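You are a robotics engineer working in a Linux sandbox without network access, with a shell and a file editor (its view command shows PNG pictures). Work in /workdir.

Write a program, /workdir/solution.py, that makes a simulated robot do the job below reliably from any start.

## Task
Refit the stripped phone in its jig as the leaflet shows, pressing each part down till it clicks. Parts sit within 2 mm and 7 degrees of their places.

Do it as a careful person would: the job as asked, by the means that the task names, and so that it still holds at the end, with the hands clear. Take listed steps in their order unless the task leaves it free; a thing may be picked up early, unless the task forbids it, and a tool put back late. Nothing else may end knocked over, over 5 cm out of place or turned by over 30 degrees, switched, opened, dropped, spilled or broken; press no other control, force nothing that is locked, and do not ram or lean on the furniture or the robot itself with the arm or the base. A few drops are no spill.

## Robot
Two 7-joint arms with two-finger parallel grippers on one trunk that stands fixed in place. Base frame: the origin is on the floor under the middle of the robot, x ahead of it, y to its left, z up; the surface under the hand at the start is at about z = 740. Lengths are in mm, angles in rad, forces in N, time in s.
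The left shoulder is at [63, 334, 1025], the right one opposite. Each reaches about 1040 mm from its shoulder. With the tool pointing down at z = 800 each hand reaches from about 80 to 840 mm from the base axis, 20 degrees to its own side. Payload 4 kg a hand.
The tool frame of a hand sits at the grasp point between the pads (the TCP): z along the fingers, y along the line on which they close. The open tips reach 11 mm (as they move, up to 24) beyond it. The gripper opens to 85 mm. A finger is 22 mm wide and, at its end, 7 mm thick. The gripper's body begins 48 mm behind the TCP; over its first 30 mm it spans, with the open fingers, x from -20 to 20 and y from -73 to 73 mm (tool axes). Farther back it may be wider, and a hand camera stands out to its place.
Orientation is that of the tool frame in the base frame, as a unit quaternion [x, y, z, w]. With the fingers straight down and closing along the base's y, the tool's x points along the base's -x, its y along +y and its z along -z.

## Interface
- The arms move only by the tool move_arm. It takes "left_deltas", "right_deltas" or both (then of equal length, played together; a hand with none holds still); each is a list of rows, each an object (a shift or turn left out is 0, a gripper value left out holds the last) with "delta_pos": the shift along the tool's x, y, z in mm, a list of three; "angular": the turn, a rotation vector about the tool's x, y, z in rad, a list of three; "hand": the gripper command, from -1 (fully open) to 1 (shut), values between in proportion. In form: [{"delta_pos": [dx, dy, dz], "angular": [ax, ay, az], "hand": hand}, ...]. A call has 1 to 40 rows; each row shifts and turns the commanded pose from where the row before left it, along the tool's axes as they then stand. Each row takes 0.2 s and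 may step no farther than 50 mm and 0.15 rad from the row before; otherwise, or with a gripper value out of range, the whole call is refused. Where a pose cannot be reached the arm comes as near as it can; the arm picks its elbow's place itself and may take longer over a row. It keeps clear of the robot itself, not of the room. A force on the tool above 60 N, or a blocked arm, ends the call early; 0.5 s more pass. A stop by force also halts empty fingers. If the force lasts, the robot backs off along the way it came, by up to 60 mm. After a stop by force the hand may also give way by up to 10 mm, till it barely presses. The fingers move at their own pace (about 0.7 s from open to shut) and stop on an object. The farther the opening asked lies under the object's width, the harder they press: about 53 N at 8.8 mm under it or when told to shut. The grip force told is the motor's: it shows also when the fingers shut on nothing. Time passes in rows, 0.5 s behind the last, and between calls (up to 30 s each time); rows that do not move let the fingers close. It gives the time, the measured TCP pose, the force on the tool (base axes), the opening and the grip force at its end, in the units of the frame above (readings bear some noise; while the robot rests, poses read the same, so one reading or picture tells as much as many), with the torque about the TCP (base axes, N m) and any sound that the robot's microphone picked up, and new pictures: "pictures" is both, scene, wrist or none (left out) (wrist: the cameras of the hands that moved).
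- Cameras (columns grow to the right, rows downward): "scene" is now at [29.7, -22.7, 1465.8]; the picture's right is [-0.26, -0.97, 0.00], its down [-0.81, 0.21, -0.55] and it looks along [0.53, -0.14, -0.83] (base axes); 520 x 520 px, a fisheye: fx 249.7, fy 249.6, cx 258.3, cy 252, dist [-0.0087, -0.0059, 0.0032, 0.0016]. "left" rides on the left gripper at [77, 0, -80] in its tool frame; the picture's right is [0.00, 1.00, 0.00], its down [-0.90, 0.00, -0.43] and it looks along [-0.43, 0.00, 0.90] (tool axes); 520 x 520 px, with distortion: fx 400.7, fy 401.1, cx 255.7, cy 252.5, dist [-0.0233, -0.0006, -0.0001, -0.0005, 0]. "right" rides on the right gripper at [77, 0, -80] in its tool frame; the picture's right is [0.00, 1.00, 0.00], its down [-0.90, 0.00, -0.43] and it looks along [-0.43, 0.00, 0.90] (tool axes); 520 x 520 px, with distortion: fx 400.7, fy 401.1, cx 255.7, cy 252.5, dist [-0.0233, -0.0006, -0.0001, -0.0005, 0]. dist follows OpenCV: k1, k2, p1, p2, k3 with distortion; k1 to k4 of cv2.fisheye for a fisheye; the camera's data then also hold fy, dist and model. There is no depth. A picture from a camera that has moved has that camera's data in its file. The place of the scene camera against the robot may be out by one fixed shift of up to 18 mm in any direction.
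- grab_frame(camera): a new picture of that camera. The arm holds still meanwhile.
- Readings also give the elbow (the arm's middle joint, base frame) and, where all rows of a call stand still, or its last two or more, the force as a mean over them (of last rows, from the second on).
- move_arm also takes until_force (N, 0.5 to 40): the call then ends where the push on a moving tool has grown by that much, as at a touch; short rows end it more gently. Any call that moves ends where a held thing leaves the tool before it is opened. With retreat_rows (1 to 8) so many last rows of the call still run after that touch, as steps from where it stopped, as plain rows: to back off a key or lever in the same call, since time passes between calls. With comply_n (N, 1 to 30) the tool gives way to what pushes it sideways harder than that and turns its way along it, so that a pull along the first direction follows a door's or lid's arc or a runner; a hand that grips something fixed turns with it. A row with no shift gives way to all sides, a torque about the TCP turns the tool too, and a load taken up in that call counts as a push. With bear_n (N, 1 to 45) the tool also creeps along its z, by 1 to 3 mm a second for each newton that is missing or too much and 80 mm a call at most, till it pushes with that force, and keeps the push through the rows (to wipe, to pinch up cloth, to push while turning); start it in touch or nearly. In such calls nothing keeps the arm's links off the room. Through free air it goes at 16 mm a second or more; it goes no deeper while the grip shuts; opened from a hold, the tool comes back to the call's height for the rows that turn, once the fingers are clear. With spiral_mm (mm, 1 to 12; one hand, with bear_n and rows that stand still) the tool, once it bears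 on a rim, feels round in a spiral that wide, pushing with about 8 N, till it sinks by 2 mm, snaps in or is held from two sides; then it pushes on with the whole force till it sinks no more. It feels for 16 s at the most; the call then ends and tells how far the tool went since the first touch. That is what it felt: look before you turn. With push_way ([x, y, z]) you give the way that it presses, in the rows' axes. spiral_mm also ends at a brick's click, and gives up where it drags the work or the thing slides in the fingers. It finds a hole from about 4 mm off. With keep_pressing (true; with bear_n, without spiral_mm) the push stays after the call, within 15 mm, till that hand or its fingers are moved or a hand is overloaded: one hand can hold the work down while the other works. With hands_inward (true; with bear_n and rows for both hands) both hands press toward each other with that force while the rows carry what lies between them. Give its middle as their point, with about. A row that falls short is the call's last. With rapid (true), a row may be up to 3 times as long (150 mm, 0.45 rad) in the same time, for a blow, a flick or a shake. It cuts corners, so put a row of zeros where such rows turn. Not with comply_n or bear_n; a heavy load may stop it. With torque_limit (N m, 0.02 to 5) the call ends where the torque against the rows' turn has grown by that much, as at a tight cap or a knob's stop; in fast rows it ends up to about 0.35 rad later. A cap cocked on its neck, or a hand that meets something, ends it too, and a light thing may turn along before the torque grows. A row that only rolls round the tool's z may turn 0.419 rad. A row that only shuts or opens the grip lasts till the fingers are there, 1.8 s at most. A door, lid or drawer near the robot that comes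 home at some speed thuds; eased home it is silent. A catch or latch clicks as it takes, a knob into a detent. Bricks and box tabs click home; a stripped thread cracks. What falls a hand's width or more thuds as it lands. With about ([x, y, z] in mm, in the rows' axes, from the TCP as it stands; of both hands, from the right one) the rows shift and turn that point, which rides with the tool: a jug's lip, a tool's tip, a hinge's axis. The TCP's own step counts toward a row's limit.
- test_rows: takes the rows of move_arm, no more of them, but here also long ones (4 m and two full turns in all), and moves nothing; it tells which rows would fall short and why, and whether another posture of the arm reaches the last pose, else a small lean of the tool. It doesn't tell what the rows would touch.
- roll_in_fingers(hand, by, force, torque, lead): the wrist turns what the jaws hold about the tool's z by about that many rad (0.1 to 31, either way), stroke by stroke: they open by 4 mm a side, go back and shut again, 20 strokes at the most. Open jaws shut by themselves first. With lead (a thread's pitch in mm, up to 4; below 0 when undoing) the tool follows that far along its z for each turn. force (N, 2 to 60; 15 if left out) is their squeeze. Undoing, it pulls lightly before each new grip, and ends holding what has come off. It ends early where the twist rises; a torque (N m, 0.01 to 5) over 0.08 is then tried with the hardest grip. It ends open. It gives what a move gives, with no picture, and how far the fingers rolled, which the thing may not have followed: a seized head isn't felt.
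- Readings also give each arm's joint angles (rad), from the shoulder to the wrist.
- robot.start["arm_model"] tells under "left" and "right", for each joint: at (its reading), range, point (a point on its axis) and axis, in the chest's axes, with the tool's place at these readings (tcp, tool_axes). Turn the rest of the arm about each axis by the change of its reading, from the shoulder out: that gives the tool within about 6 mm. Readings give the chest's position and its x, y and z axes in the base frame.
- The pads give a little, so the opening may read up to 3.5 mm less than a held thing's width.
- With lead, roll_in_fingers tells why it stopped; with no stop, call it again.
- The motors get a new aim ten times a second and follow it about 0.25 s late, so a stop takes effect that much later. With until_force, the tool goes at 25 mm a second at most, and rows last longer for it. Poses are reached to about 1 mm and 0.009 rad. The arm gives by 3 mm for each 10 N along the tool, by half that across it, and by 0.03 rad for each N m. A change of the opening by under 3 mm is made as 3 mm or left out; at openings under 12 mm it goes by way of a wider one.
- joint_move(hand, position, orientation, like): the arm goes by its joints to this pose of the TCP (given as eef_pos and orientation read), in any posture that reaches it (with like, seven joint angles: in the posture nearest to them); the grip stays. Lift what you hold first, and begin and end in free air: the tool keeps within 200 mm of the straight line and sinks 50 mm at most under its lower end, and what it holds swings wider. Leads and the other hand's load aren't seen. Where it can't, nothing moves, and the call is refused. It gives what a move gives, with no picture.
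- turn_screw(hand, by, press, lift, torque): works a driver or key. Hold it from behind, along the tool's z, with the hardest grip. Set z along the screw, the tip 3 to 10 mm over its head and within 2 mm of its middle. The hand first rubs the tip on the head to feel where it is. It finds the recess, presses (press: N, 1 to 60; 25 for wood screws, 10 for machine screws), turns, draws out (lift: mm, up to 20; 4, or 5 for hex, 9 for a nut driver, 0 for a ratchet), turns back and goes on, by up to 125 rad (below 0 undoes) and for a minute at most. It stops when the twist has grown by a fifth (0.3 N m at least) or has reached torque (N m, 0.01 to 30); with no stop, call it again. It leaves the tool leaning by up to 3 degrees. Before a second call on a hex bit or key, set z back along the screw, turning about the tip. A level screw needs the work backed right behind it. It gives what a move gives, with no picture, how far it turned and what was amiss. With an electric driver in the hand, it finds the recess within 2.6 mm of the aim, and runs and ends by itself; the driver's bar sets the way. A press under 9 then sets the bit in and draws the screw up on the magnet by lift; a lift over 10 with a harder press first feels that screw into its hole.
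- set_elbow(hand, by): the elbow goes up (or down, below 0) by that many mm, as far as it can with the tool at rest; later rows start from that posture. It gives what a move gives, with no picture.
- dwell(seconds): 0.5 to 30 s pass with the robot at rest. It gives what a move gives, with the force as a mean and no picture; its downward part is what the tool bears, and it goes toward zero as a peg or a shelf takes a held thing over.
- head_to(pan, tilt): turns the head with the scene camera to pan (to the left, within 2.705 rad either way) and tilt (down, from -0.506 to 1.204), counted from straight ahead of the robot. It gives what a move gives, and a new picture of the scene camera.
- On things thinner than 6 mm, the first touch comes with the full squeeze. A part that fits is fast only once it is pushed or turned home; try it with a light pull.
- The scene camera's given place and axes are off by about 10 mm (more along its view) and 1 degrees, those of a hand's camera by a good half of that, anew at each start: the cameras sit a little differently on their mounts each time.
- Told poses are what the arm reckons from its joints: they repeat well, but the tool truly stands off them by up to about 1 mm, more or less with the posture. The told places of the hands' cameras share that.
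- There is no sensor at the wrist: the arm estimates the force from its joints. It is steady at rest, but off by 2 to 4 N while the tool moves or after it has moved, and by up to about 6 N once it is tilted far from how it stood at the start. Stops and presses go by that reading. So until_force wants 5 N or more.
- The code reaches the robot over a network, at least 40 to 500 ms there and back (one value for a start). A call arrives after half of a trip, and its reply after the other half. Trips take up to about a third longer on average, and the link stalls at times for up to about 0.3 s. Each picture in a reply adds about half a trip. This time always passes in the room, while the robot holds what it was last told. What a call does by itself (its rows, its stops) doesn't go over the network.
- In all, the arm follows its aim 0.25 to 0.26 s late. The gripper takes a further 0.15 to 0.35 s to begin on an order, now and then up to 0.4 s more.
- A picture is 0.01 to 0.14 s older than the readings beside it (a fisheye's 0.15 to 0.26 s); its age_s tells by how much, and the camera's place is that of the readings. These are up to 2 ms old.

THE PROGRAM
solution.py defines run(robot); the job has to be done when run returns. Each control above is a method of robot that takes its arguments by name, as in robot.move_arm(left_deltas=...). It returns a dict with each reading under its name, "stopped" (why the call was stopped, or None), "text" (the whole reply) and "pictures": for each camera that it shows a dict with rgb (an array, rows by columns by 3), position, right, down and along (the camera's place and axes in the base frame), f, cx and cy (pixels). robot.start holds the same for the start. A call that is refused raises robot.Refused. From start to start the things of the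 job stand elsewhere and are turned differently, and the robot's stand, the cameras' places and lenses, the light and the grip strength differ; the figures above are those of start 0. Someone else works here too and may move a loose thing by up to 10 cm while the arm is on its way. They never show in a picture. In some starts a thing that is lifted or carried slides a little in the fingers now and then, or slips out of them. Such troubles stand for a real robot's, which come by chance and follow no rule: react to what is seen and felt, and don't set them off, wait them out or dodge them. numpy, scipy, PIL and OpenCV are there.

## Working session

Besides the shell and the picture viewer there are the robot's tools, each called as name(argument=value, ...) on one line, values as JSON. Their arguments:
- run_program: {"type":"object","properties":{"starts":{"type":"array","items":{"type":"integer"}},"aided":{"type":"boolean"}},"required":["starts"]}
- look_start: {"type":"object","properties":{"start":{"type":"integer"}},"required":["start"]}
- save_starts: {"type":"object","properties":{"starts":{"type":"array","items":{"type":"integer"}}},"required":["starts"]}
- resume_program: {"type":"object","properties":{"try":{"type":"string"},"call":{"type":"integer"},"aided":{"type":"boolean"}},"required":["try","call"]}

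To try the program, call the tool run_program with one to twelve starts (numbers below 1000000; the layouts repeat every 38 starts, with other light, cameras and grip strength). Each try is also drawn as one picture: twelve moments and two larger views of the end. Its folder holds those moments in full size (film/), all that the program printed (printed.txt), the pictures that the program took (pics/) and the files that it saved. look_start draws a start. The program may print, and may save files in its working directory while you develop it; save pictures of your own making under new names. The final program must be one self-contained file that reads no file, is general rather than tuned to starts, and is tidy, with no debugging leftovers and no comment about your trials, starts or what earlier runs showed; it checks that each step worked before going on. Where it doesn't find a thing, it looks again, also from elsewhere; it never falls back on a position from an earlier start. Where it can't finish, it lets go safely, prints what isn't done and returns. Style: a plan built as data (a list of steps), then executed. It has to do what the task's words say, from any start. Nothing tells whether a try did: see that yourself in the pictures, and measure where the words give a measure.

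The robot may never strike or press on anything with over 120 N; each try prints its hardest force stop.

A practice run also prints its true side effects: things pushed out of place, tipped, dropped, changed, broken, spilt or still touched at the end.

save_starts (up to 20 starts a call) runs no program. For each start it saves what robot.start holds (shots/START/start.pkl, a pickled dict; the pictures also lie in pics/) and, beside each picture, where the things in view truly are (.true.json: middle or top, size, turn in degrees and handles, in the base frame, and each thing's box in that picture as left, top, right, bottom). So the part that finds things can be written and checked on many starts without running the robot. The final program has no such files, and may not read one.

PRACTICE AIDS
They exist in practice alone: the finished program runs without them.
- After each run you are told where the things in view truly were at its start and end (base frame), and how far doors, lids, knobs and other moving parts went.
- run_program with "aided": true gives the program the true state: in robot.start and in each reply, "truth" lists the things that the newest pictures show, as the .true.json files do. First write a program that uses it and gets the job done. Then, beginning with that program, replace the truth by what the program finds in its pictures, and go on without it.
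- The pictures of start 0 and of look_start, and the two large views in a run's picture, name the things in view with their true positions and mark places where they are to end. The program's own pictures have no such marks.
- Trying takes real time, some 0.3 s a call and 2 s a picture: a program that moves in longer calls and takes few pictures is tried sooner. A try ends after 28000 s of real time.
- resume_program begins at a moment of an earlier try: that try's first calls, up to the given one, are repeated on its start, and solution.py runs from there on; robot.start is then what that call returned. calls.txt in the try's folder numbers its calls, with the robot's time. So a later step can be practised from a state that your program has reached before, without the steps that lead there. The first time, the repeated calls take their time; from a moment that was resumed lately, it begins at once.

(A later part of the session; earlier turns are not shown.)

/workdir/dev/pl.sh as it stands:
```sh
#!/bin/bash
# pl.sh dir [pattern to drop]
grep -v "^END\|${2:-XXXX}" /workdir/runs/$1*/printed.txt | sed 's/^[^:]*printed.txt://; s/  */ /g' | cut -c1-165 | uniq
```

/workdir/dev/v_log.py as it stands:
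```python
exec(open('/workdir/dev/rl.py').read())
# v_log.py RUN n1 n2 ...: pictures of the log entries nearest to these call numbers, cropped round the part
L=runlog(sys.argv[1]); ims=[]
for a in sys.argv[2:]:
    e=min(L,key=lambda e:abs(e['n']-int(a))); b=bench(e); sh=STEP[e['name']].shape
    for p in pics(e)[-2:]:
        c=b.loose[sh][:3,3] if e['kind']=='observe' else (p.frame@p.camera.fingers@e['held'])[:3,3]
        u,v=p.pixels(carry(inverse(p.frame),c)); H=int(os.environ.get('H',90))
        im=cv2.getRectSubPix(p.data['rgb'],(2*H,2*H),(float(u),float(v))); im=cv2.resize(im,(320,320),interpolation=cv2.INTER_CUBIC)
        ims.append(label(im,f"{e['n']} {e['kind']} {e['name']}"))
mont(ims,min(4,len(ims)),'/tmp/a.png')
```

run_program(starts=[152,165,175,153,155,157,158,168,169,173,186,178], aided=true)

```text
start 152: the program ran to its end; ended at 1683 s after 768 calls; force stops 0; side effects: none; picture: runs/034_start152/film.png
truly, at the start (base frame, mm): large camera middle [640.0, 230.0, 755.0], turned -65.0 degrees; small camera middle [591.0, 257.0, 748.0], turned -170.0 degrees; earpiece middle [480.0, 76.0, 742.0], turned 31.0 degrees; camera clamp middle [542.0, 301.0, 755.0], turned -65.0 degrees; main board middle [621.0, 345.0, 747.0], turned -11.0 degrees; plug guard middle [524.0, -41.0, 743.0], turned -156.0 degrees; buzzer motor middle [501.0, 38.0, 742.0], turned 1.0 degrees; charging board middle [548.0, -161.0, 747.0], turned -88.0 degrees; speaker box middle [445.0, -259.0, 755.0], turned -78.0 degrees; flat battery pack middle [497.0, -151.0, 754.0], turned -78.0 degrees; ribbon link middle [569.0, -166.0, 754.0], turned -78.0 degrees; beige module board middle [486.0, -184.0, 746.0], turned -78.0 degrees; grey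 module board middle [565.0, 262.0, 746.0], turned -65.0 degrees; stripped phone middle [626.0, 45.0, 762.0], turned -90.0 degrees; refit leaflet middle [855.0, -17.0, 873.0], turned -95.0 degrees
truly, at the end (base frame, mm):

start 165: the program ran to its end; ended at 953 s after 543 calls; force stops 0; side effects: none; picture: runs/034_start165/film.png
truly, at the start (base frame, mm): large camera middle [748.0, 136.0, 755.0], turned -102.0 degrees; small camera middle [594.0, 425.0, 743.0], turned -27.0 degrees; earpiece middle [898.0, 316.0, 742.0], turned -51.0 degrees; camera clamp middle [710.0, 251.0, 755.0], turned -102.0 degrees; main board middle [553.0, 112.0, 742.0], turned 126.0 degrees; buzzer motor middle [661.0, -284.0, 747.0], turned -25.0 degrees; charging board middle [667.0, -236.0, 747.0], turned 136.0 degrees; speaker box middle [543.0, -331.0, 755.0], turned -83.0 degrees; flat battery pack middle [604.0, -229.0, 754.0], turned -83.0 degrees; ribbon link middle [674.0, -251.0, 754.0], turned -83.0 degrees; beige module board middle [590.0, -260.0, 746.0], turned -83.0 degrees; grey module board middle [706.0, 206.0, 746.0], turned -102.0 degrees; stripped phone middle [676.0, -5.0, 762.0], turned -90.0 degrees
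truly, at the end (base frame, mm): large camera middle [698.0, 55.0, 764.0], turned -91.0 degrees; small camera middle [698.0, 38.0, 763.0], turned 1.0 degrees; earpiece middle [663.0, 66.0, 763.0], turned -88.0 degrees; camera clamp middle [698.0, 47.0, 765.0], turned -90.0 degrees; main board middle [661.0, 41.0, 762.0], turned -90.0 degrees; plug guard middle [657.0, 29.0, 764.0], turned 90.0 degrees; buzzer motor middle [679.0, -65.0, 763.0], turned -91.0 degrees; charging board middle [657.0, -65.0, 762.0], turned -91.0 degrees; flat battery pack middle [676.0, -14.0, 763.0], turned -90.0 degrees; ribbon link middle [657.0, -15.0, 764.0], turned -90.0 degrees; beige module board middle [590.0, -260.0, 746.0], turned -83.0 degrees; grey module board middle [706.0, 206.0, 746.0], turned -102.0 degrees

start 175: the program ran to its end; ended at 1414 s after 720 calls; force stops 0; side effects: none; picture: runs/034_start175/film.png
truly, at the start (base frame, mm): large camera middle [686.0, 171.0, 755.0], turned -89.0 degrees; small camera middle [729.0, 0.0, 743.0], turned -73.0 degrees; earpiece middle [436.0, 259.0, 742.0], turned -46.0 degrees; camera clamp middle [624.0, 275.0, 755.0], turned -89.0 degrees; main board middle [539.0, 410.0, 742.0], turned -10.0 degrees; plug guard middle [509.0, 206.0, 743.0], turned -115.0 degrees; buzzer motor middle [737.0, -195.0, 742.0], turned -113.0 degrees; charging board middle [616.0, -305.0, 747.0], turned -133.0 degrees; speaker box middle [531.0, -296.0, 755.0], turned -105.0 degrees; flat battery pack middle [626.0, -223.0, 754.0], turned -105.0 degrees; ribbon link middle [683.0, -269.0, 754.0], turned -105.0 degrees; beige module board middle [601.0, -247.0, 746.0], turned -105.0 degrees; stripped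 phone middle [626.0, -5.0, 762.0], turned -90.0 degrees; grey module board middle [630.0, 230.0, 746.0], turned -89.0 degrees
truly, at the end (base frame, mm): large camera middle [648.0, 55.0, 764.0], turned -89.0 degrees; small camera middle [648.0, 38.0, 763.0], turned 0.0 degrees; earpiece middle [613.0, 66.0, 763.0], turned -90.0 degrees; camera clamp middle [648.0, 47.0, 765.0], turned -90.0 degrees; main board middle [611.0, 41.0, 762.0], turned -90.0 degrees; plug guard middle [607.0, 29.0, 764.0], turned -90.0 degrees; buzzer motor middle [629.0, -65.0, 763.0], turned -90.0 degrees; charging board middle [607.0, -65.0, 763.0], turned -91.0 degrees; speaker box middle [648.0, -65.0, 763.0], turned -91.0 degrees; flat battery pack middle [626.0, -14.0, 763.0], turned -91.0 degrees; ribbon link middle [607.0, -15.0, 764.0], turned -90.0 degrees; beige module board middle [601.0, -247.0, 746.0], turned -105.0 degrees; grey module board middle [630.0, 230.0, 746.0], turned -89.0 degrees; stripped phone middle [626.0, -5.0, 762.0], turned -90.0 degrees

start 153: the program ran to its end; ended at 1149 s after 655 calls; force stops 0; side effects: none; picture: runs/034_start153/film.png
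truly, at the start (base frame, mm): large camera middle [666.0, 231.0, 755.0], turned -90.0 degrees; small camera middle [627.0, 152.0, 750.0], turned -147.0 degrees; earpiece middle [710.0, 5.0, 742.0], turned -98.0 degrees; camera clamp middle [606.0, 336.0, 755.0], turned -90.0 degrees; main board middle [509.0, 432.0, 742.0], turned -124.0 degrees; plug guard middle [630.0, 456.0, 743.0], turned 146.0 degrees; buzzer motor middle [699.0, 170.0, 742.0], turned -164.0 degrees; charging board middle [443.0, -100.0, 745.0], turned 91.0 degrees; speaker box middle [479.0, -273.0, 755.0], turned -93.0 degrees; flat battery pack middle [556.0, -181.0, 754.0], turned -93.0 degrees; ribbon link middle [622.0, -214.0, 754.0], turned -93.0 degrees; beige module board middle [537.0, -210.0, 746.0], turned -93.0 degrees; stripped phone middle [626.0, 45.0, 762.0], turned -90.0 degrees; grey module board middle [611.0, 291.0, 746.0], turned -90.0 degrees
truly, at the end (base frame, mm): large camera middle [648.0, 105.0, 764.0], turned -91.0 degrees; small camera middle [648.0, 88.0, 763.0], turned 179.0 degrees; earpiece middle [613.0, 116.0, 763.0], turned -90.0 degrees; camera clamp middle [648.0, 97.0, 765.0], turned -90.0 degrees; main board middle [611.0, 90.0, 762.0], turned -89.0 degrees; plug guard middle [607.0, 79.0, 764.0], turned 90.0 degrees; buzzer motor middle [629.0, -15.0, 763.0], turned -89.0 degrees; charging board middle [607.0, -15.0, 763.0], turned -91.0 degrees; speaker box middle [647.0, -15.0, 763.0], turned -90.0 degrees; flat battery pack middle [626.0, 36.0, 763.0], turned -90.0 degrees; ribbon link middle [607.0, 35.0, 764.0], turned -90.0 degrees; beige module board middle [537.0, -210.0, 746.0], turned -93.0 degrees; grey module board middle [611.0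, 291.0, 746.0], turned -90.0 degrees; stripped phone middle [626.0, 45.0, 762.0], turned -90.0 degrees

start 155: the program ran to its end; ended at 1172 s after 644 calls; force stops 0; side effects: none; picture: runs/034_start155/film.png
truly, at the start (base frame, mm): large camera middle [731.0, 222.0, 755.0], turned -86.0 degrees; small camera middle [638.0, 137.0, 743.0], turned -168.0 degrees; earpiece middle [542.0, 51.0, 742.0], turned 1.0 degrees; camera clamp middle [665.0, 322.0, 755.0], turned -86.0 degrees; main board middle [437.0, 254.0, 742.0], turned -52.0 degrees; plug guard middle [873.0, 341.0, 743.0], turned -114.0 degrees; buzzer motor middle [462.0, -60.0, 742.0], turned -17.0 degrees; charging board middle [696.0, 146.0, 742.0], turned 9.0 degrees; speaker box middle [601.0, -317.0, 755.0], turned -74.0 degrees; flat battery pack middle [645.0, -206.0, 754.0], turned -74.0 degrees; ribbon link middle [718.0, -216.0, 754.0], turned -74.0 degrees; beige module board middle [636.0, -239.0, 746.0], turned -74.0 degrees; grey module board middle [672.0, 278.0, 746.0], turned -86.0 degrees; stripped phone middle [676.0, -5.0, 762.0], turned -90.0 degrees
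truly, at the end (base frame, mm): large camera middle [698.0, 55.0, 764.0], turned -92.0 degrees; small camera middle [698.0, 38.0, 763.0], turned -179.0 degrees; earpiece middle [663.0, 66.0, 763.0], turned 92.0 degrees; camera clamp middle [698.0, 47.0, 765.0], turned -90.0 degrees; main board middle [661.0, 40.0, 762.0], turned -90.0 degrees; plug guard middle [657.0, 29.0, 764.0], turned 91.0 degrees; buzzer motor middle [679.0, -65.0, 763.0], turned -90.0 degrees; charging board middle [657.0, -65.0, 762.0], turned -92.0 degrees; speaker box middle [698.0, -65.0, 763.0], turned -90.0 degrees; flat battery pack middle [676.0, -14.0, 763.0], turned -91.0 degrees; ribbon link middle [657.0, -15.0, 764.0], turned -90.0 degrees; beige module board middle [636.0, -239.0, 746.0], turned -74.0 degrees; grey module board middle [672.0, 278.0, 746.0], turned -86.0 degrees

start 157: the program ran to its end; ended at 1188 s after 578 calls; force stops 0; side effects: none; picture: runs/034_start157/film.png
truly, at the start (base frame, mm): large camera middle [713.0, 185.0, 755.0], turned -88.0 degrees; small camera middle [506.0, -8.0, 743.0], turned 6.0 degrees; camera clamp middle [649.0, 287.0, 755.0], turned -88.0 degrees; main board middle [826.0, 236.0, 742.0], turned -20.0 degrees; plug guard middle [474.0, -37.0, 743.0], turned -3.0 degrees; buzzer motor middle [638.0, 114.0, 742.0], turned -10.0 degrees; charging board middle [464.0, -314.0, 746.0], turned 175.0 degrees; speaker box middle [521.0, -334.0, 755.0], turned -85.0 degrees; flat battery pack middle [586.0, -233.0, 754.0], turned -85.0 degrees; ribbon link middle [655.0, -257.0, 754.0], turned -85.0 degrees; beige module board middle [571.0, -264.0, 746.0], turned -85.0 degrees; stripped phone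 middle [676.0, -5.0, 762.0], turned -90.0 degrees; grey module board middle [656.0, 243.0, 746.0], turned -88.0 degrees
truly, at the end (base frame, mm): large camera middle [698.0, 55.0, 764.0], turned -90.0 degrees; small camera middle [698.0, 38.0, 763.0], turned 0.0 degrees; earpiece middle [663.0, 66.0, 763.0], turned -89.0 degrees; camera clamp middle [698.0, 47.0, 765.0], turned -90.0 degrees; main board middle [661.0, 40.0, 762.0], turned -91.0 degrees; plug guard middle [657.0, 29.0, 764.0], turned -90.0 degrees; buzzer motor middle [679.0, -65.0, 763.0], turned -91.0 degrees; charging board middle [657.0, -65.0, 762.0], turned -92.0 degrees; speaker box middle [698.0, -65.0, 763.0], turned -90.0 degrees; flat battery pack middle [676.0, -14.0, 763.0], turned -90.0 degrees; ribbon link middle [657.0, -15.0, 764.0], turned -90.0 degrees; beige module board middle [571.0, -264.0, 746.0], turned -85.0 degrees; grey module board middle [656.0, 243.0, 746.0], turned -88.0 degrees

start 158: the program ran to its end; ended at 846 s after 420 calls; force stops 0; side effects: none; picture: runs/034_start158/film.png
truly, at the start (base frame, mm): large camera middle [689.0, 91.0, 755.0], turned -93.0 degrees; small camera middle [599.0, 218.0, 748.0], turned -178.0 degrees; earpiece middle [664.0, 288.0, 742.0], turned 70.0 degrees; camera clamp middle [634.0, 198.0, 755.0], turned -93.0 degrees; main board middle [495.0, 131.0, 742.0], turned -23.0 degrees; plug guard middle [488.0, -107.0, 743.0], turned -160.0 degrees; buzzer motor middle [740.0, -86.0, 742.0], turned 56.0 degrees; charging board middle [619.0, -306.0, 747.0], turned -132.0 degrees; speaker box middle [473.0, -351.0, 755.0], turned -101.0 degrees; flat battery pack middle [563.0, -272.0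, 754.0], turned -101.0 degrees; ribbon link middle [623.0, -314.0, 754.0], turned -101.0 degrees; beige module board middle [540.0, -298.0, 746.0], turned -101.0 degrees; stripped phone middle [626.0, -55.0, 762.0], turned -90.0 degrees; grey module board middle [637.0, 153.0, 746.0], turned -93.0 degrees
truly, at the end (base frame, mm): large camera middle [648.0, 6.0, 764.0], turned -89.0 degrees; small camera middle [648.0, -11.0, 763.0], turned -179.0 degrees; camera clamp middle [652.0, -4.0, 766.0], turned -90.0 degrees; main board middle [611.0, -9.0, 762.0], turned -90.0 degrees; speaker box middle [473.0, -351.0, 755.0], turned -101.0 degrees; flat battery pack middle [563.0, -272.0, 754.0], turned -101.0 degrees; ribbon link middle [623.0, -314.0, 754.0], turned -101.0 degrees; beige module board middle [540.0, -298.0, 746.0], turned -101.0 degrees; grey module board middle [637.0, 153.0, 746.0], turned -93.0 degrees; stripped phone middle [626.0, -55.0, 762.0], turned -90.0 degrees

start 168: the program ran to its end; ended at 1387 s after 651 calls; force stops 0; side effects: none; picture: runs/034_start168/film.png
truly, at the start (base frame, mm): large camera middle [642.0, 163.0, 755.0], turned -86.0 degrees; small camera middle [643.0, 60.0, 745.0], turned -119.0 degrees; earpiece middle [687.0, 80.0, 742.0], turned 13.0 degrees; camera clamp middle [574.0, 263.0, 755.0], turned -86.0 degrees; main board middle [716.0, -78.0, 742.0], turned 154.0 degrees; plug guard middle [513.0, -16.0, 743.0], turned 155.0 degrees; buzzer motor middle [565.0, 75.0, 742.0], turned 126.0 degrees; charging board middle [482.0, -123.0, 742.0], turned -179.0 degrees; speaker box middle [475.0, -370.0, 755.0], turned -102.0 degrees; flat battery pack middle [567.0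, -293.0, 754.0], turned -102.0 degrees; ribbon link middle [626.0, -336.0, 754.0], turned -102.0 degrees; grey module board middle [583.0, 218.0, 746.0], turned -86.0 degrees; beige module board middle [543.0, -318.0, 746.0], turned -102.0 degrees; stripped phone middle [626.0, -55.0, 762.0], turned -90.0 degrees; refit leaflet middle [866.0, 17.0, 873.0], turned -93.0 degrees
truly, at the end (base frame, mm): large camera middle [648.0, 6.0, 764.0], turned -91.0 degrees; small camera middle [648.0, -11.0, 763.0], turned -90.0 degrees; earpiece middle [613.0, 16.0, 763.0], turned 90.0 degrees; camera clamp middle [648.0, -2.0, 765.0], turned -90.0 degrees; main board middle [611.0, -9.0, 762.0], turned -90.0 degrees; flat battery pack middle [626.0, -63.0, 763.0], turned -90.0 degrees; ribbon link middle [607.0, -64.0, 764.0], turned -90.0 degrees; beige module board middle [543.0, -318.0, 746.0], turned -102.0 degrees; grey module board middle [583.0, 218.0, 746.0], turned -86.0 degrees; stripped phone middle [626.0, -54.0, 762.0], turned -90.0 degrees

start 169: the program ran to its end; ended at 1021 s after 473 calls; force stops 0; side effects: none; picture: runs/034_start169/film.png
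truly, at the start (base frame, mm): large camera middle [541.0, 82.0, 755.0], turned -122.0 degrees; small camera middle [570.0, 175.0, 748.0], turned 107.0 degrees; earpiece middle [485.0, 208.0, 747.0], turned -163.0 degrees; camera clamp middle [545.0, 203.0, 755.0], turned -122.0 degrees; main board middle [528.0, 293.0, 745.0], turned 3.0 degrees; plug guard middle [595.0, 352.0, 743.0], turned 14.0 degrees; buzzer motor middle [773.0, -326.0, 747.0], turned 5.0 degrees; charging board middle [624.0, -253.0, 747.0], turned 132.0 degrees; speaker box middle [615.0, -379.0, 755.0], turned -84.0 degrees; flat battery pack middle [678.0, -278.0, 754.0], turned -84.0 degrees; ribbon link middle [748.0, -301.0, 754.0], turned -84.0 degrees; grey module board middle [526.0, 162.0, 746.0], turned -122.0 degrees; stripped phone middle [676.0, -55.0, 762.0], turned -90.0 degrees; beige module board middle [663.0, -309.0, 746.0], turned -84.0 degrees
truly, at the end (base frame, mm): earpiece middle [469.0, 50.0, 742.0], turned -180.0 degrees; main board middle [528.0, 293.0, 745.0], turned 3.0 degrees; flat battery pack middle [441.0, -18.0, 742.0], turned -90.0 degrees; ribbon link middle [510.0, -19.0, 742.0], turned -90.0 degrees; grey module board middle [526.0, 162.0, 746.0], turned -122.0 degrees; beige module board middle [663.0, -309.0, 746.0], turned -84.0 degrees; stripped phone middle [676.0, -55.0, 762.0], turned -90.0 degrees

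start 173: the program ran to its end; ended at 862 s after 521 calls; force stops 0; side effects: none; picture: runs/034_start173/film.png
truly, at the start (base frame, mm): large camera middle [751.0, 297.0, 755.0], turned -74.0 degrees; small camera middle [589.0, 100.0, 743.0], turned -127.0 degrees; earpiece middle [464.0, 320.0, 742.0], turned 81.0 degrees; camera clamp middle [665.0, 382.0, 755.0], turned -74.0 degrees; main board middle [537.0, 70.0, 742.0], turned -53.0 degrees; plug guard middle [547.0, 401.0, 743.0], turned -58.0 degrees; buzzer motor middle [609.0, -245.0, 747.0], turned -128.0 degrees; charging board middle [477.0, -56.0, 742.0], turned -40.0 degrees; speaker box middle [651.0, -235.0, 755.0], turned -77.0 degrees; flat battery pack middle [701.0, -126.0, 754.0], turned -77.0 degrees; ribbon link middle [773.0, -140.0, 754.0], turned -77.0 degrees; beige module board middle [690.0, -159.0, 746.0], turned -77.0 degrees; grey module board middle [682.0, 340.0, 746.0], turned -74.0 degrees; stripped phone middle [676.0, 95.0, 762.0], turned -90.0 degrees
truly, at the end (base frame, mm): large camera middle [698.0, 155.0, 764.0], turned -89.0 degrees; small camera middle [698.0, 138.0, 763.0], turned -90.0 degrees; earpiece middle [663.0, 166.0, 763.0], turned 90.0 degrees; camera clamp middle [698.0, 147.0, 765.0], turned -90.0 degrees; main board middle [660.0, 141.0, 764.0], turned -91.0 degrees; plug guard middle [656.0, 129.0, 765.0], turned -91.0 degrees; buzzer motor middle [679.0, 35.0, 763.0], turned -89.0 degrees; charging board middle [657.0, 35.0, 762.0], turned -91.0 degrees; flat battery pack middle [676.0, 86.0, 763.0], turned -90.0 degrees; ribbon link middle [655.0, 85.0, 765.0], turned -92.0 degrees; grey module board middle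 [682.0, 340.0, 746.0], turned -74.0 degrees; beige module board middle [690.0, -159.0, 746.0], turned -77.0 degrees; stripped phone middle [676.0, 95.0, 762.0], turned -90.0 degrees

start 186: the program ran to its end; ended at 1691 s after 1002 calls; force stops 0; side effects: none; picture: runs/034_start186/film.png
truly, at the start (base frame, mm): large camera middle [705.0, 297.0, 755.0], turned -60.0 degrees; small camera middle [750.0, 97.0, 743.0], turned 15.0 degrees; earpiece middle [638.0, 323.0, 747.0], turned -74.0 degrees; camera clamp middle [601.0, 357.0, 755.0], turned -60.0 degrees; main board middle [454.0, 70.0, 742.0], turned -100.0 degrees; plug guard middle [661.0, 349.0, 751.0], turned -140.0 degrees; buzzer motor middle [484.0, -3.0, 742.0], turned 66.0 degrees; charging board middle [600.0, -334.0, 742.0], turned 113.0 degrees; speaker box middle [567.0, -237.0, 755.0], turned -86.0 degrees; flat battery pack middle [633.0, -137.0, 754.0], turned -86.0 degrees; ribbon link middle [702.0, -162.0, 754.0], turned -86.0 degrees; grey module board middle [627.0, 321.0, 746.0], turned -60.0 degrees; stripped phone middle [626.0, 45.0, 762.0], turned -90.0 degrees; beige module board middle [617.0, -169.0, 746.0], turned -86.0 degrees
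truly, at the end (base frame, mm): large camera middle [648.0, 105.0, 764.0], turned -91.0 degrees; small camera middle [648.0, 88.0, 763.0], turned 0.0 degrees; earpiece middle [613.0, 116.0, 763.0], turned -90.0 degrees; camera clamp middle [648.0, 97.0, 765.0], turned -90.0 degrees; main board middle [611.0, 90.0, 762.0], turned -89.0 degrees; plug guard middle [607.0, 79.0, 764.0], turned -89.0 degrees; buzzer motor middle [629.0, -15.0, 763.0], turned 90.0 degrees; charging board middle [607.0, -15.0, 762.0], turned -91.0 degrees; flat battery pack middle [626.0, 36.0, 763.0], turned -90.0 degrees; ribbon link middle [607.0, 35.0, 764.0], turned -91.0 degrees; grey module board middle [624.0, 320.0, 746.0], turned -60.0 degrees; beige module board middle [617.0, -169.0, 746.0], turned -86.0 degrees; stripped phone middle [626.0, 45.0, 762.0], turned -90.0 degrees

start 178: the program ran to its end; ended at 1131 s after 503 calls; force stops 0; side effects: none; picture: runs/034_start178/film.png
truly, at the start (base frame, mm): large camera middle [657.0, 340.0, 755.0], turned -68.0 degrees; small camera middle [491.0, 180.0, 743.0], turned -134.0 degrees; earpiece middle [748.0, 250.0, 742.0], turned 129.0 degrees; camera clamp middle [562.0, 415.0, 755.0], turned -68.0 degrees; main board middle [494.0, 315.0, 745.0], turned 154.0 degrees; plug guard middle [559.0, 363.0, 748.0], turned 147.0 degrees; buzzer motor middle [491.0, 99.0, 742.0], turned -165.0 degrees; charging board middle [865.0, -128.0, 742.0], turned 83.0 degrees; speaker box middle [519.0, -243.0, 755.0], turned -103.0 degrees; flat battery pack middle [612.0, -166.0, 754.0], turned -103.0 degrees; ribbon link middle [670.0, -211.0, 754.0], turned -103.0 degrees; beige module board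 middle [588.0, -192.0, 746.0], turned -103.0 degrees; grey module board middle [584.0, 375.0, 746.0], turned -68.0 degrees; stripped phone middle [626.0, 95.0, 762.0], turned -90.0 degrees
truly, at the end (base frame, mm): camera clamp middle [560.0, 414.0, 751.0], turned -68.0 degrees; main board middle [611.0, 141.0, 762.0], turned -91.0 degrees; plug guard middle [559.0, 363.0, 748.0], turned 147.0 degrees; speaker box middle [519.0, -243.0, 755.0], turned -103.0 degrees; flat battery pack middle [612.0, -166.0, 754.0], turned -103.0 degrees; ribbon link middle [670.0, -211.0, 754.0], turned -103.0 degrees; grey module board middle [584.0, 375.0, 746.0], turned -68.0 degrees; beige module board middle [588.0, -192.0, 746.0], turned -103.0 degrees; stripped phone middle [626.0, 95.0, 762.0], turned -90.0 degrees
```

```bash
cd /workdir; cat > dev/sum.sh <<'E'
#!/bin/bash
# sum.sh RUN: per start, clicks and trouble lines
for d in /workdir/runs/$1_start*; do s=${d##*start}; echo "== $s (L$((s%38))) clicks $(grep -c 'clicked home' $d/printed.txt) moves $(grep -c 'MAKE' $d/printed.txt) surveys $(grep -c 'survey' $d/printed.txt) pops $(grep -c 'pop' $d/printed.txt) calls $(wc -l < $d/calls.txt) $(grep MAKE $d/printed.txt | awk '{print $NF}' | grep -v 'seat\|press' | sort | uniq -c | tr -s ' \n' ' ')"; grep -v "^\[\|^END\|clicked home" $d/printed.txt | uniq -c | sed 's/^ *//' | cut -c1-120; done
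E
chmod +x dev/sum.sh; dev/sum.sh 034
```

```text
== 152 (L0) clicks 9 moves 51 surveys 1 pops 0 calls 768  2 aside 23 look 1 push 
4 charging board: something is in the way of the fingers
2 charging board: the part is not in the fingers
1 ribbon: the left arm: stopped in row 6 (left hand): the held thing left the tool; the commanded pose is now the measur
23 ribbon: there is no way to take it
1 Stopped: the ribbon could not be fitted. Not fitted: ribbon, plug guard.
== 153 (L1) clicks 11 moves 31 surveys 1 pops 0 calls 655  1 aside 6 drag 
1 main board: the left arm: stopped in row 14 (left hand): the held thing left the tool; the commanded pose is now the m
6 main board: the fingers do not touch down where they should
1 ribbon: the part is not in the fingers
== 155 (L3) clicks 11 moves 28 surveys 2 pops 0 calls 644  1 aside 1 drag 1 look 
1 large camera: there is no way to take it
1 buzzer: the right arm: stopped in row 4 (right hand): the held thing left the tool; the commanded pose is now the meas
1 earpiece: the left arm: stopped in row 4 (left hand): the held thing left the tool; the commanded pose is now the meas
1 battery: the right arm: stopped in row 4 (right hand): the held thing left the tool; the commanded pose is now the mea
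== 157 (L5) clicks 11 moves 25 surveys 2 pops 0 calls 578  1 aside 2 drag 
== 158 (L6) clicks 5 moves 34 surveys 1 pops 0 calls 420  23 look 
1 camera clamp: the part is not in the fingers
23 camera clamp: there is no way to take it
1 Stopped: the camera clamp could not be fitted. Not fitted: camera clamp, speaker, charging board, battery, ribbon, plu
== 165 (L13) clicks 11 moves 24 surveys 1 pops 0 calls 543  1 aside 1 drag 
== 168 (L16) clicks 11 moves 27 surveys 1 pops 0 calls 651  3 aside 1 drag 
== 169 (L17) clicks 2 moves 14 surveys 6 pops 0 calls 473  5 aside 2 drag 3 look 
1 buzzer: the part is not in the fingers
2 buzzer: the fingers do not touch down where they should
3 buzzer: there is no way to take it
1 Stopped: the buzzer could not be fitted. Not fitted: buzzer, earpiece, main board, camera clamp, speaker, charging boa
== 173 (L21) clicks 11 moves 22 surveys 1 pops 2 calls 521 
== 175 (L23) clicks 11 moves 28 surveys 3 pops 0 calls 720  4 aside 1 look 
1 buzzer: there is no way to take it
1 battery: the right arm: stopped in row 4 (right hand): the held thing left the tool; the commanded pose is now the mea
== 178 (L26) clicks 5 moves 43 surveys 1 pops 0 calls 503  9 drag 24 look 
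24 camera clamp: there is no way to take it
1 Stopped: the camera clamp could not be fitted. Not fitted: camera clamp, speaker, charging board, battery, ribbon, plu
== 186 (L34) clicks 11 moves 42 surveys 2 pops 5 calls 1002  2 look 1 push 
4 charging board: the part is not in the fingers
2 charging board: there is no way to take it
1 battery: it does not click
1 battery: the part is not in the fingers
5 plug guard: it does not click
```

```bash
cd /workdir; dev/pl.sh 034_start173 "choose" | sed -n '/battery: clicked/,$p' | cut -c1-135; dev/pl.sh 034_start186 "choose" | sed -n '/battery: clicked/,$p' | cut -c1-135 | head -60
```

```text
battery: clicked home
[429] measure ribbon 0.67 (772.6,-139.8,750.7 y102.7 t0) true(773,-140,752 y-77 t0) 
[433] measure ribbon 0.76 (772.4,-140.5,750.9 y102.9 t0) true(773,-140,752 y-77 t0) 
[433] MAKE ribbon seat
[440] grip 7.8 -> 11.9 25.7N z 778.8
[443] held 0.75 shift [ 0.03 0.09 -0. ] turn [-0.2 0. -0.1] phone (675.9,94.2,759.4 y-90.0 t0) true(657,86,774 y-90 t4)
[445] feel F8 True miss [0.5 0.43 9.74] z 788.7
[448] after true(657,85,763 y-91 t0) (657.2,84.6,761.9 y-90.2 t0)
[456] measure ribbon 0.75 (656.6,85.2,762.3 y-90.8 t0) true(657,85,763 y-91 t0) rel(-0.01,-0.42,1.17 y-1.0 t0.0)
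[456] MAKE ribbon press
[464] feel F8 True miss [ 0.87 -0.06 9.99] z 791.0
[465] move_arm ['heard: snap'] None
[465] bear F18 [657.5 85.4 790.2] F [-1.8 0.3 16.8]
[466] move_arm ['heard: pop'] None
[467] move_arm ['heard: snap'] None
[467] after true(657,85,762 y-91 t1) 
ribbon: clicked home
[468] move_arm ['heard: pop'] None
[473] measure plug guard 0.81 (546.9,400.8,739.3 y122.4 t0) true(547,401,740 y-58 t0) 
[473] MAKE plug guard seat
[476] feel F6 True miss [0.3 0.21 8.42] z 763.7
[480] grip 14.5 -> 18.4 22.1N z 765.0
[483] held 0.54 shift [-0. -0.1 0. ] turn [-0. 0.1 -0.1] phone (675.3,95.4,759.9 y-90.2 t0) true(656,129,773 y-90 t0)
[489] feel F8 True miss [ 0.93 -0.76 10.7 ] z 788.7
[495] feel F8 True miss [ 0.43 -0.86 11.8 ] z 789.8
[499] feel F8 True miss [ 0.13 -0.46 11.9 ] z 789.9
[502] after true(657,129,764 y-91 t0) (656.6,129.3,763.4 y-90.5 t0)
[508] measure plug guard 0.81 (656.3,130.0,764.4 y-90.3 t0) true(657,129,764 y-91 t0) rel(0.25,-0.09,2.47 y-0.4 t0.0)
[508] MAKE plug guard press
[514] feel F8 True miss [ 1.03 -0.2 10.58] z 793.0
[515] move_arm ['heard: snap'] None
[515] bear F18 [656.8 130.2 791.2] F [-1.4 0.3 15.7]
[517] after true(656,129,763 y-91 t0) 
plug guard: clicked home
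battery: clicked home
[653] measure ribbon 0.75 (701.6,-162.1,751.5 y94.3 t0) true(702,-162,752 y-86 t0) 
[653] MAKE ribbon seat
[658] grip 7.8 -> 12.0 17.1N z 777.6
[661] held 0.65 shift [-0.67 -0.17 -0.07] turn [ 0. 0.1 -0. ] phone (625.0,46.6,757.2 y-90.1 t0) true(607,36,772 y-90 t0)
[665] feel F8 True miss [ 0.16 0.09 12.81] z 788.9
[668] after true(607,35,763 y-91 t0) (606.2,36.7,760.5 y-90.1 t0)
[674] measure ribbon 0.81 (606.4,36.0,763.1 y-90.9 t0) true(607,35,763 y-91 t0) rel(0.43,1.15,3.99 y-0.6 t0.0)
[674] MAKE ribbon press
[680] feel F8 True miss [ 0.83 0.47 12.64] z 791.6
[681] move_arm ['heard: snap'] None
[681] bear F18 [605.7 36.7 790.7] F [-2.4 -1.5 16.4]
[683] after true(608,36,762 y-91 t1) 
ribbon: clicked home
[691] measure plug guard 0.60 (660.7,350.5,746.3 y40.8 t38) true(661,349,745 y-140 t42) 
[697] measure plug guard 0.60 (659.9,349.8,744.5 y40.5 t35) true(661,349,745 y-140 t42) 
[697] MAKE plug guard push
[702] feel F6 True miss [0.24 0.14 4.96] z 767.4
[703] feel F25 False miss [0.49 0.86 1.6 ] z 767.5
[705] after true(652,344,745 y-122 t0) (642.1,345.7,744.5 y40.5 t35)
[711] measure plug guard 0.84 (650.8,344.3,742.8 y58.5 t0) true(652,344,745 y-122 t0) 
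[717] measure plug guard 0.84 (651.2,344.3,742.9 y58.7 t0) true(652,344,745 y-122 t0) 
[717] MAKE plug guard seat
[720] feel F6 True miss [ 0.19 -0.35 7.72] z 767.9
[728] grip 14.5 -> 18.4 19.0N z 769.1
[731] held 0.64 shift [-0.31 -0.18 0.03] turn [-0. -0.1 -0.1] phone (624.8,46.2,757.9 y-89.8 t0) true(607,80,774 y-90 t0)
[733] feel F8 True miss [ 0.96 -0.16 9.8 ] z 786.7
[737] feel F8 True miss [ 0.46 -0.36 9.8 ] z 786.7
[740] after true(607,80,763 y-90 t0) (606.1,79.9,760.7 y-89.5 t0)
[748] measure plug guard 0.87 (605.7,80.7,761.1 y-90.1 t0) true(607,80,763 y-90 t0) rel(-0.16,0.08,1.24 y-0.3 t0.0)
[748] MAKE plug guard press
[756] feel F8 True miss [ 0.74 -0.25 9.73] z 790.1
[757] move_arm ['heard: snap'] None
[757] bear F18 [606.2 80.4 789.2] F [-2.9 1.2 17.5]
[758] move_arm ['heard: pop'] None
plug guard: it does not click
[761] after true(607,79,763 y-90 t0) (605.7,80.7,761.1 y-90.1 t0)
[769] measure plug guard 0.87 (606.4,80.4,760.9 y-90.1 t0) true(607,79,763 y-90 t0) rel(0.30,0.47,0.84 y-0.4 t0.0)
[769] MAKE plug guard seat
[773] feel F6 True miss [ 0.33 -0.09 8.29] z 785.4
[777] grip 14.5 -> 18.4 20.2N z 787.2
[780] held 0.67 shift [ 0. -0.18 0. ] turn [-0. -0.1 0.2] phone (625.1,46.5,757.9 y-89.6 t0) true(607,79,773 y-90 t0)
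[782] feel F8 True miss [ 0.29 -0.33 10.36] z 787.3
[785] after true(607,79,763 y-89 t0) (606.2,80.2,761.3 y-89.6 t0)
[791] measure plug guard 0.87 (606.0,80.1,761.3 y-89.2 t0) true(607,79,763 y-89 t0) rel(0.13,0.27,1.64 y0.6 t0.0)
[791] MAKE plug guard press
[799] move_arm ['heard: snap'] 
[799] feel F8 True miss [-0.12 -0.28 9.62] z 789.8
[800] bear F18 [605.6 80. 789. ] F [-4.1 0.9 20.2]
[801] move_arm ['heard: pop'] None
plug guard: it does not click
[804] after true(607,80,763 y-91 t0) (606.0,80.1,761.3 y-89.2 t0)
[812] measure plug guard 0.92 (606.7,79.7,761.1 y-91.3 t0) true(607,80,763 y-91 t0) rel(-0.30,0.28,1.01 y-1.5 t0.0)
[812] MAKE plug guard seat
[818] feel F6 True miss [0.63 0.03 8.85] z 786.1
[822] grip 14.5 -> 18.9 19.1N z 787.5
[825] held 0.82 shift [-0.07 -0.14 -0.01] turn [ 0. 0.1 -0.1] phone (625.8,45.4,758.0 y-89.7 t0) true(607,79,773 y-91 t0)
[827] feel F8 True miss [ 0.24 0.02 10.26] z 787.4
[830] after true(607,80,763 y-90 t0) (606.8,79.5,761.3 y-89.9 t0)
[838] measure plug guard 0.92 (607.1,80.0,761.1 y90.0 t0) true(607,80,763 y-90 t0) rel(-0.15,0.41,1.07 y-0.3 t0.0)
```

```bash
cd /workdir; ls; ls dev dev/src; wc -l dev/src/*
```

```text
dev
pics
runs
shots
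solution.py
start0
dev:
base.py
build.sh
c1.py
c2.py
c3.py
c4.py
c8.npy
cal.py
cals.pkl
cams.pkl
cands.pkl
dbg.py
e1.py
e2.py
e3.py
e4.py
e5.py
e6.py
e7.py
e7a.py
e8.py
ed.py
found.pkl
g1.py
g2.py
g3.py
kin.py
lay.py
lib.py
mont.py
parts.py
ph8.pkl
ph8pose.npy
pl.sh
refine.py
refine2.py
rl.py
s1.py
sec.py
sl.py
src
src_old
src_v1
src_v2
src_v3
sum.sh
sv.py
t_cal.py
t_close.py
t_false.py
t_find.py
t_parts.py
t_plan.py
t_surv.py
t_ver.py
tmp.py
truepose.py
trues.pkl
v1.py
v2.py
v3.py
v_close.py
v_held.py
v_log.py
v_map.py
ver.pkl
x_data.py
x_kin.py
x_slide.py

dev/src:
00_head.py
10_shape.py
15_models.py
17_plan.py
20_picture.py
25_finding.py
27_bench.py
30_arm.py
40_moves.py
50_work.py
   73 dev/src/00_head.py
  162 dev/src/10_shape.py
  138 dev/src/15_models.py
   36 dev/src/17_plan.py
  216 dev/src/20_picture.py
  116 dev/src/25_finding.py
  216 dev/src/27_bench.py
  141 dev/src/30_arm.py
  173 dev/src/40_moves.py
  356 dev/src/50_work.py
 1627 total
 12 parallel starts need <=250MB RSS each (machine 4GB; run 027 OOM). /tmp/mon.txt = background memory monitor
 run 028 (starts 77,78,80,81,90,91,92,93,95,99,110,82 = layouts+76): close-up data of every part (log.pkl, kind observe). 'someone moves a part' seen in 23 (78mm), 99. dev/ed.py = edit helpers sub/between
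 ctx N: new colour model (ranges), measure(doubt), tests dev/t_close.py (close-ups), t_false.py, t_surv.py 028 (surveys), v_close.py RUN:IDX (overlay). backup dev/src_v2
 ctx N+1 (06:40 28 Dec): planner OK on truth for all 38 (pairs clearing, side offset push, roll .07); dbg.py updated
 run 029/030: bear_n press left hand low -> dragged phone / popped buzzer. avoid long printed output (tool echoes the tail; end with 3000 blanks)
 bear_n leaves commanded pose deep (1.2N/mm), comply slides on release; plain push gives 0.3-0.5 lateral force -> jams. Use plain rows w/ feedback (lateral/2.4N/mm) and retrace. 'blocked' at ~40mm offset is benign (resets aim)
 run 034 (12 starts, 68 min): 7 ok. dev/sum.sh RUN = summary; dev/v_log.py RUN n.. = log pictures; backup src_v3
```

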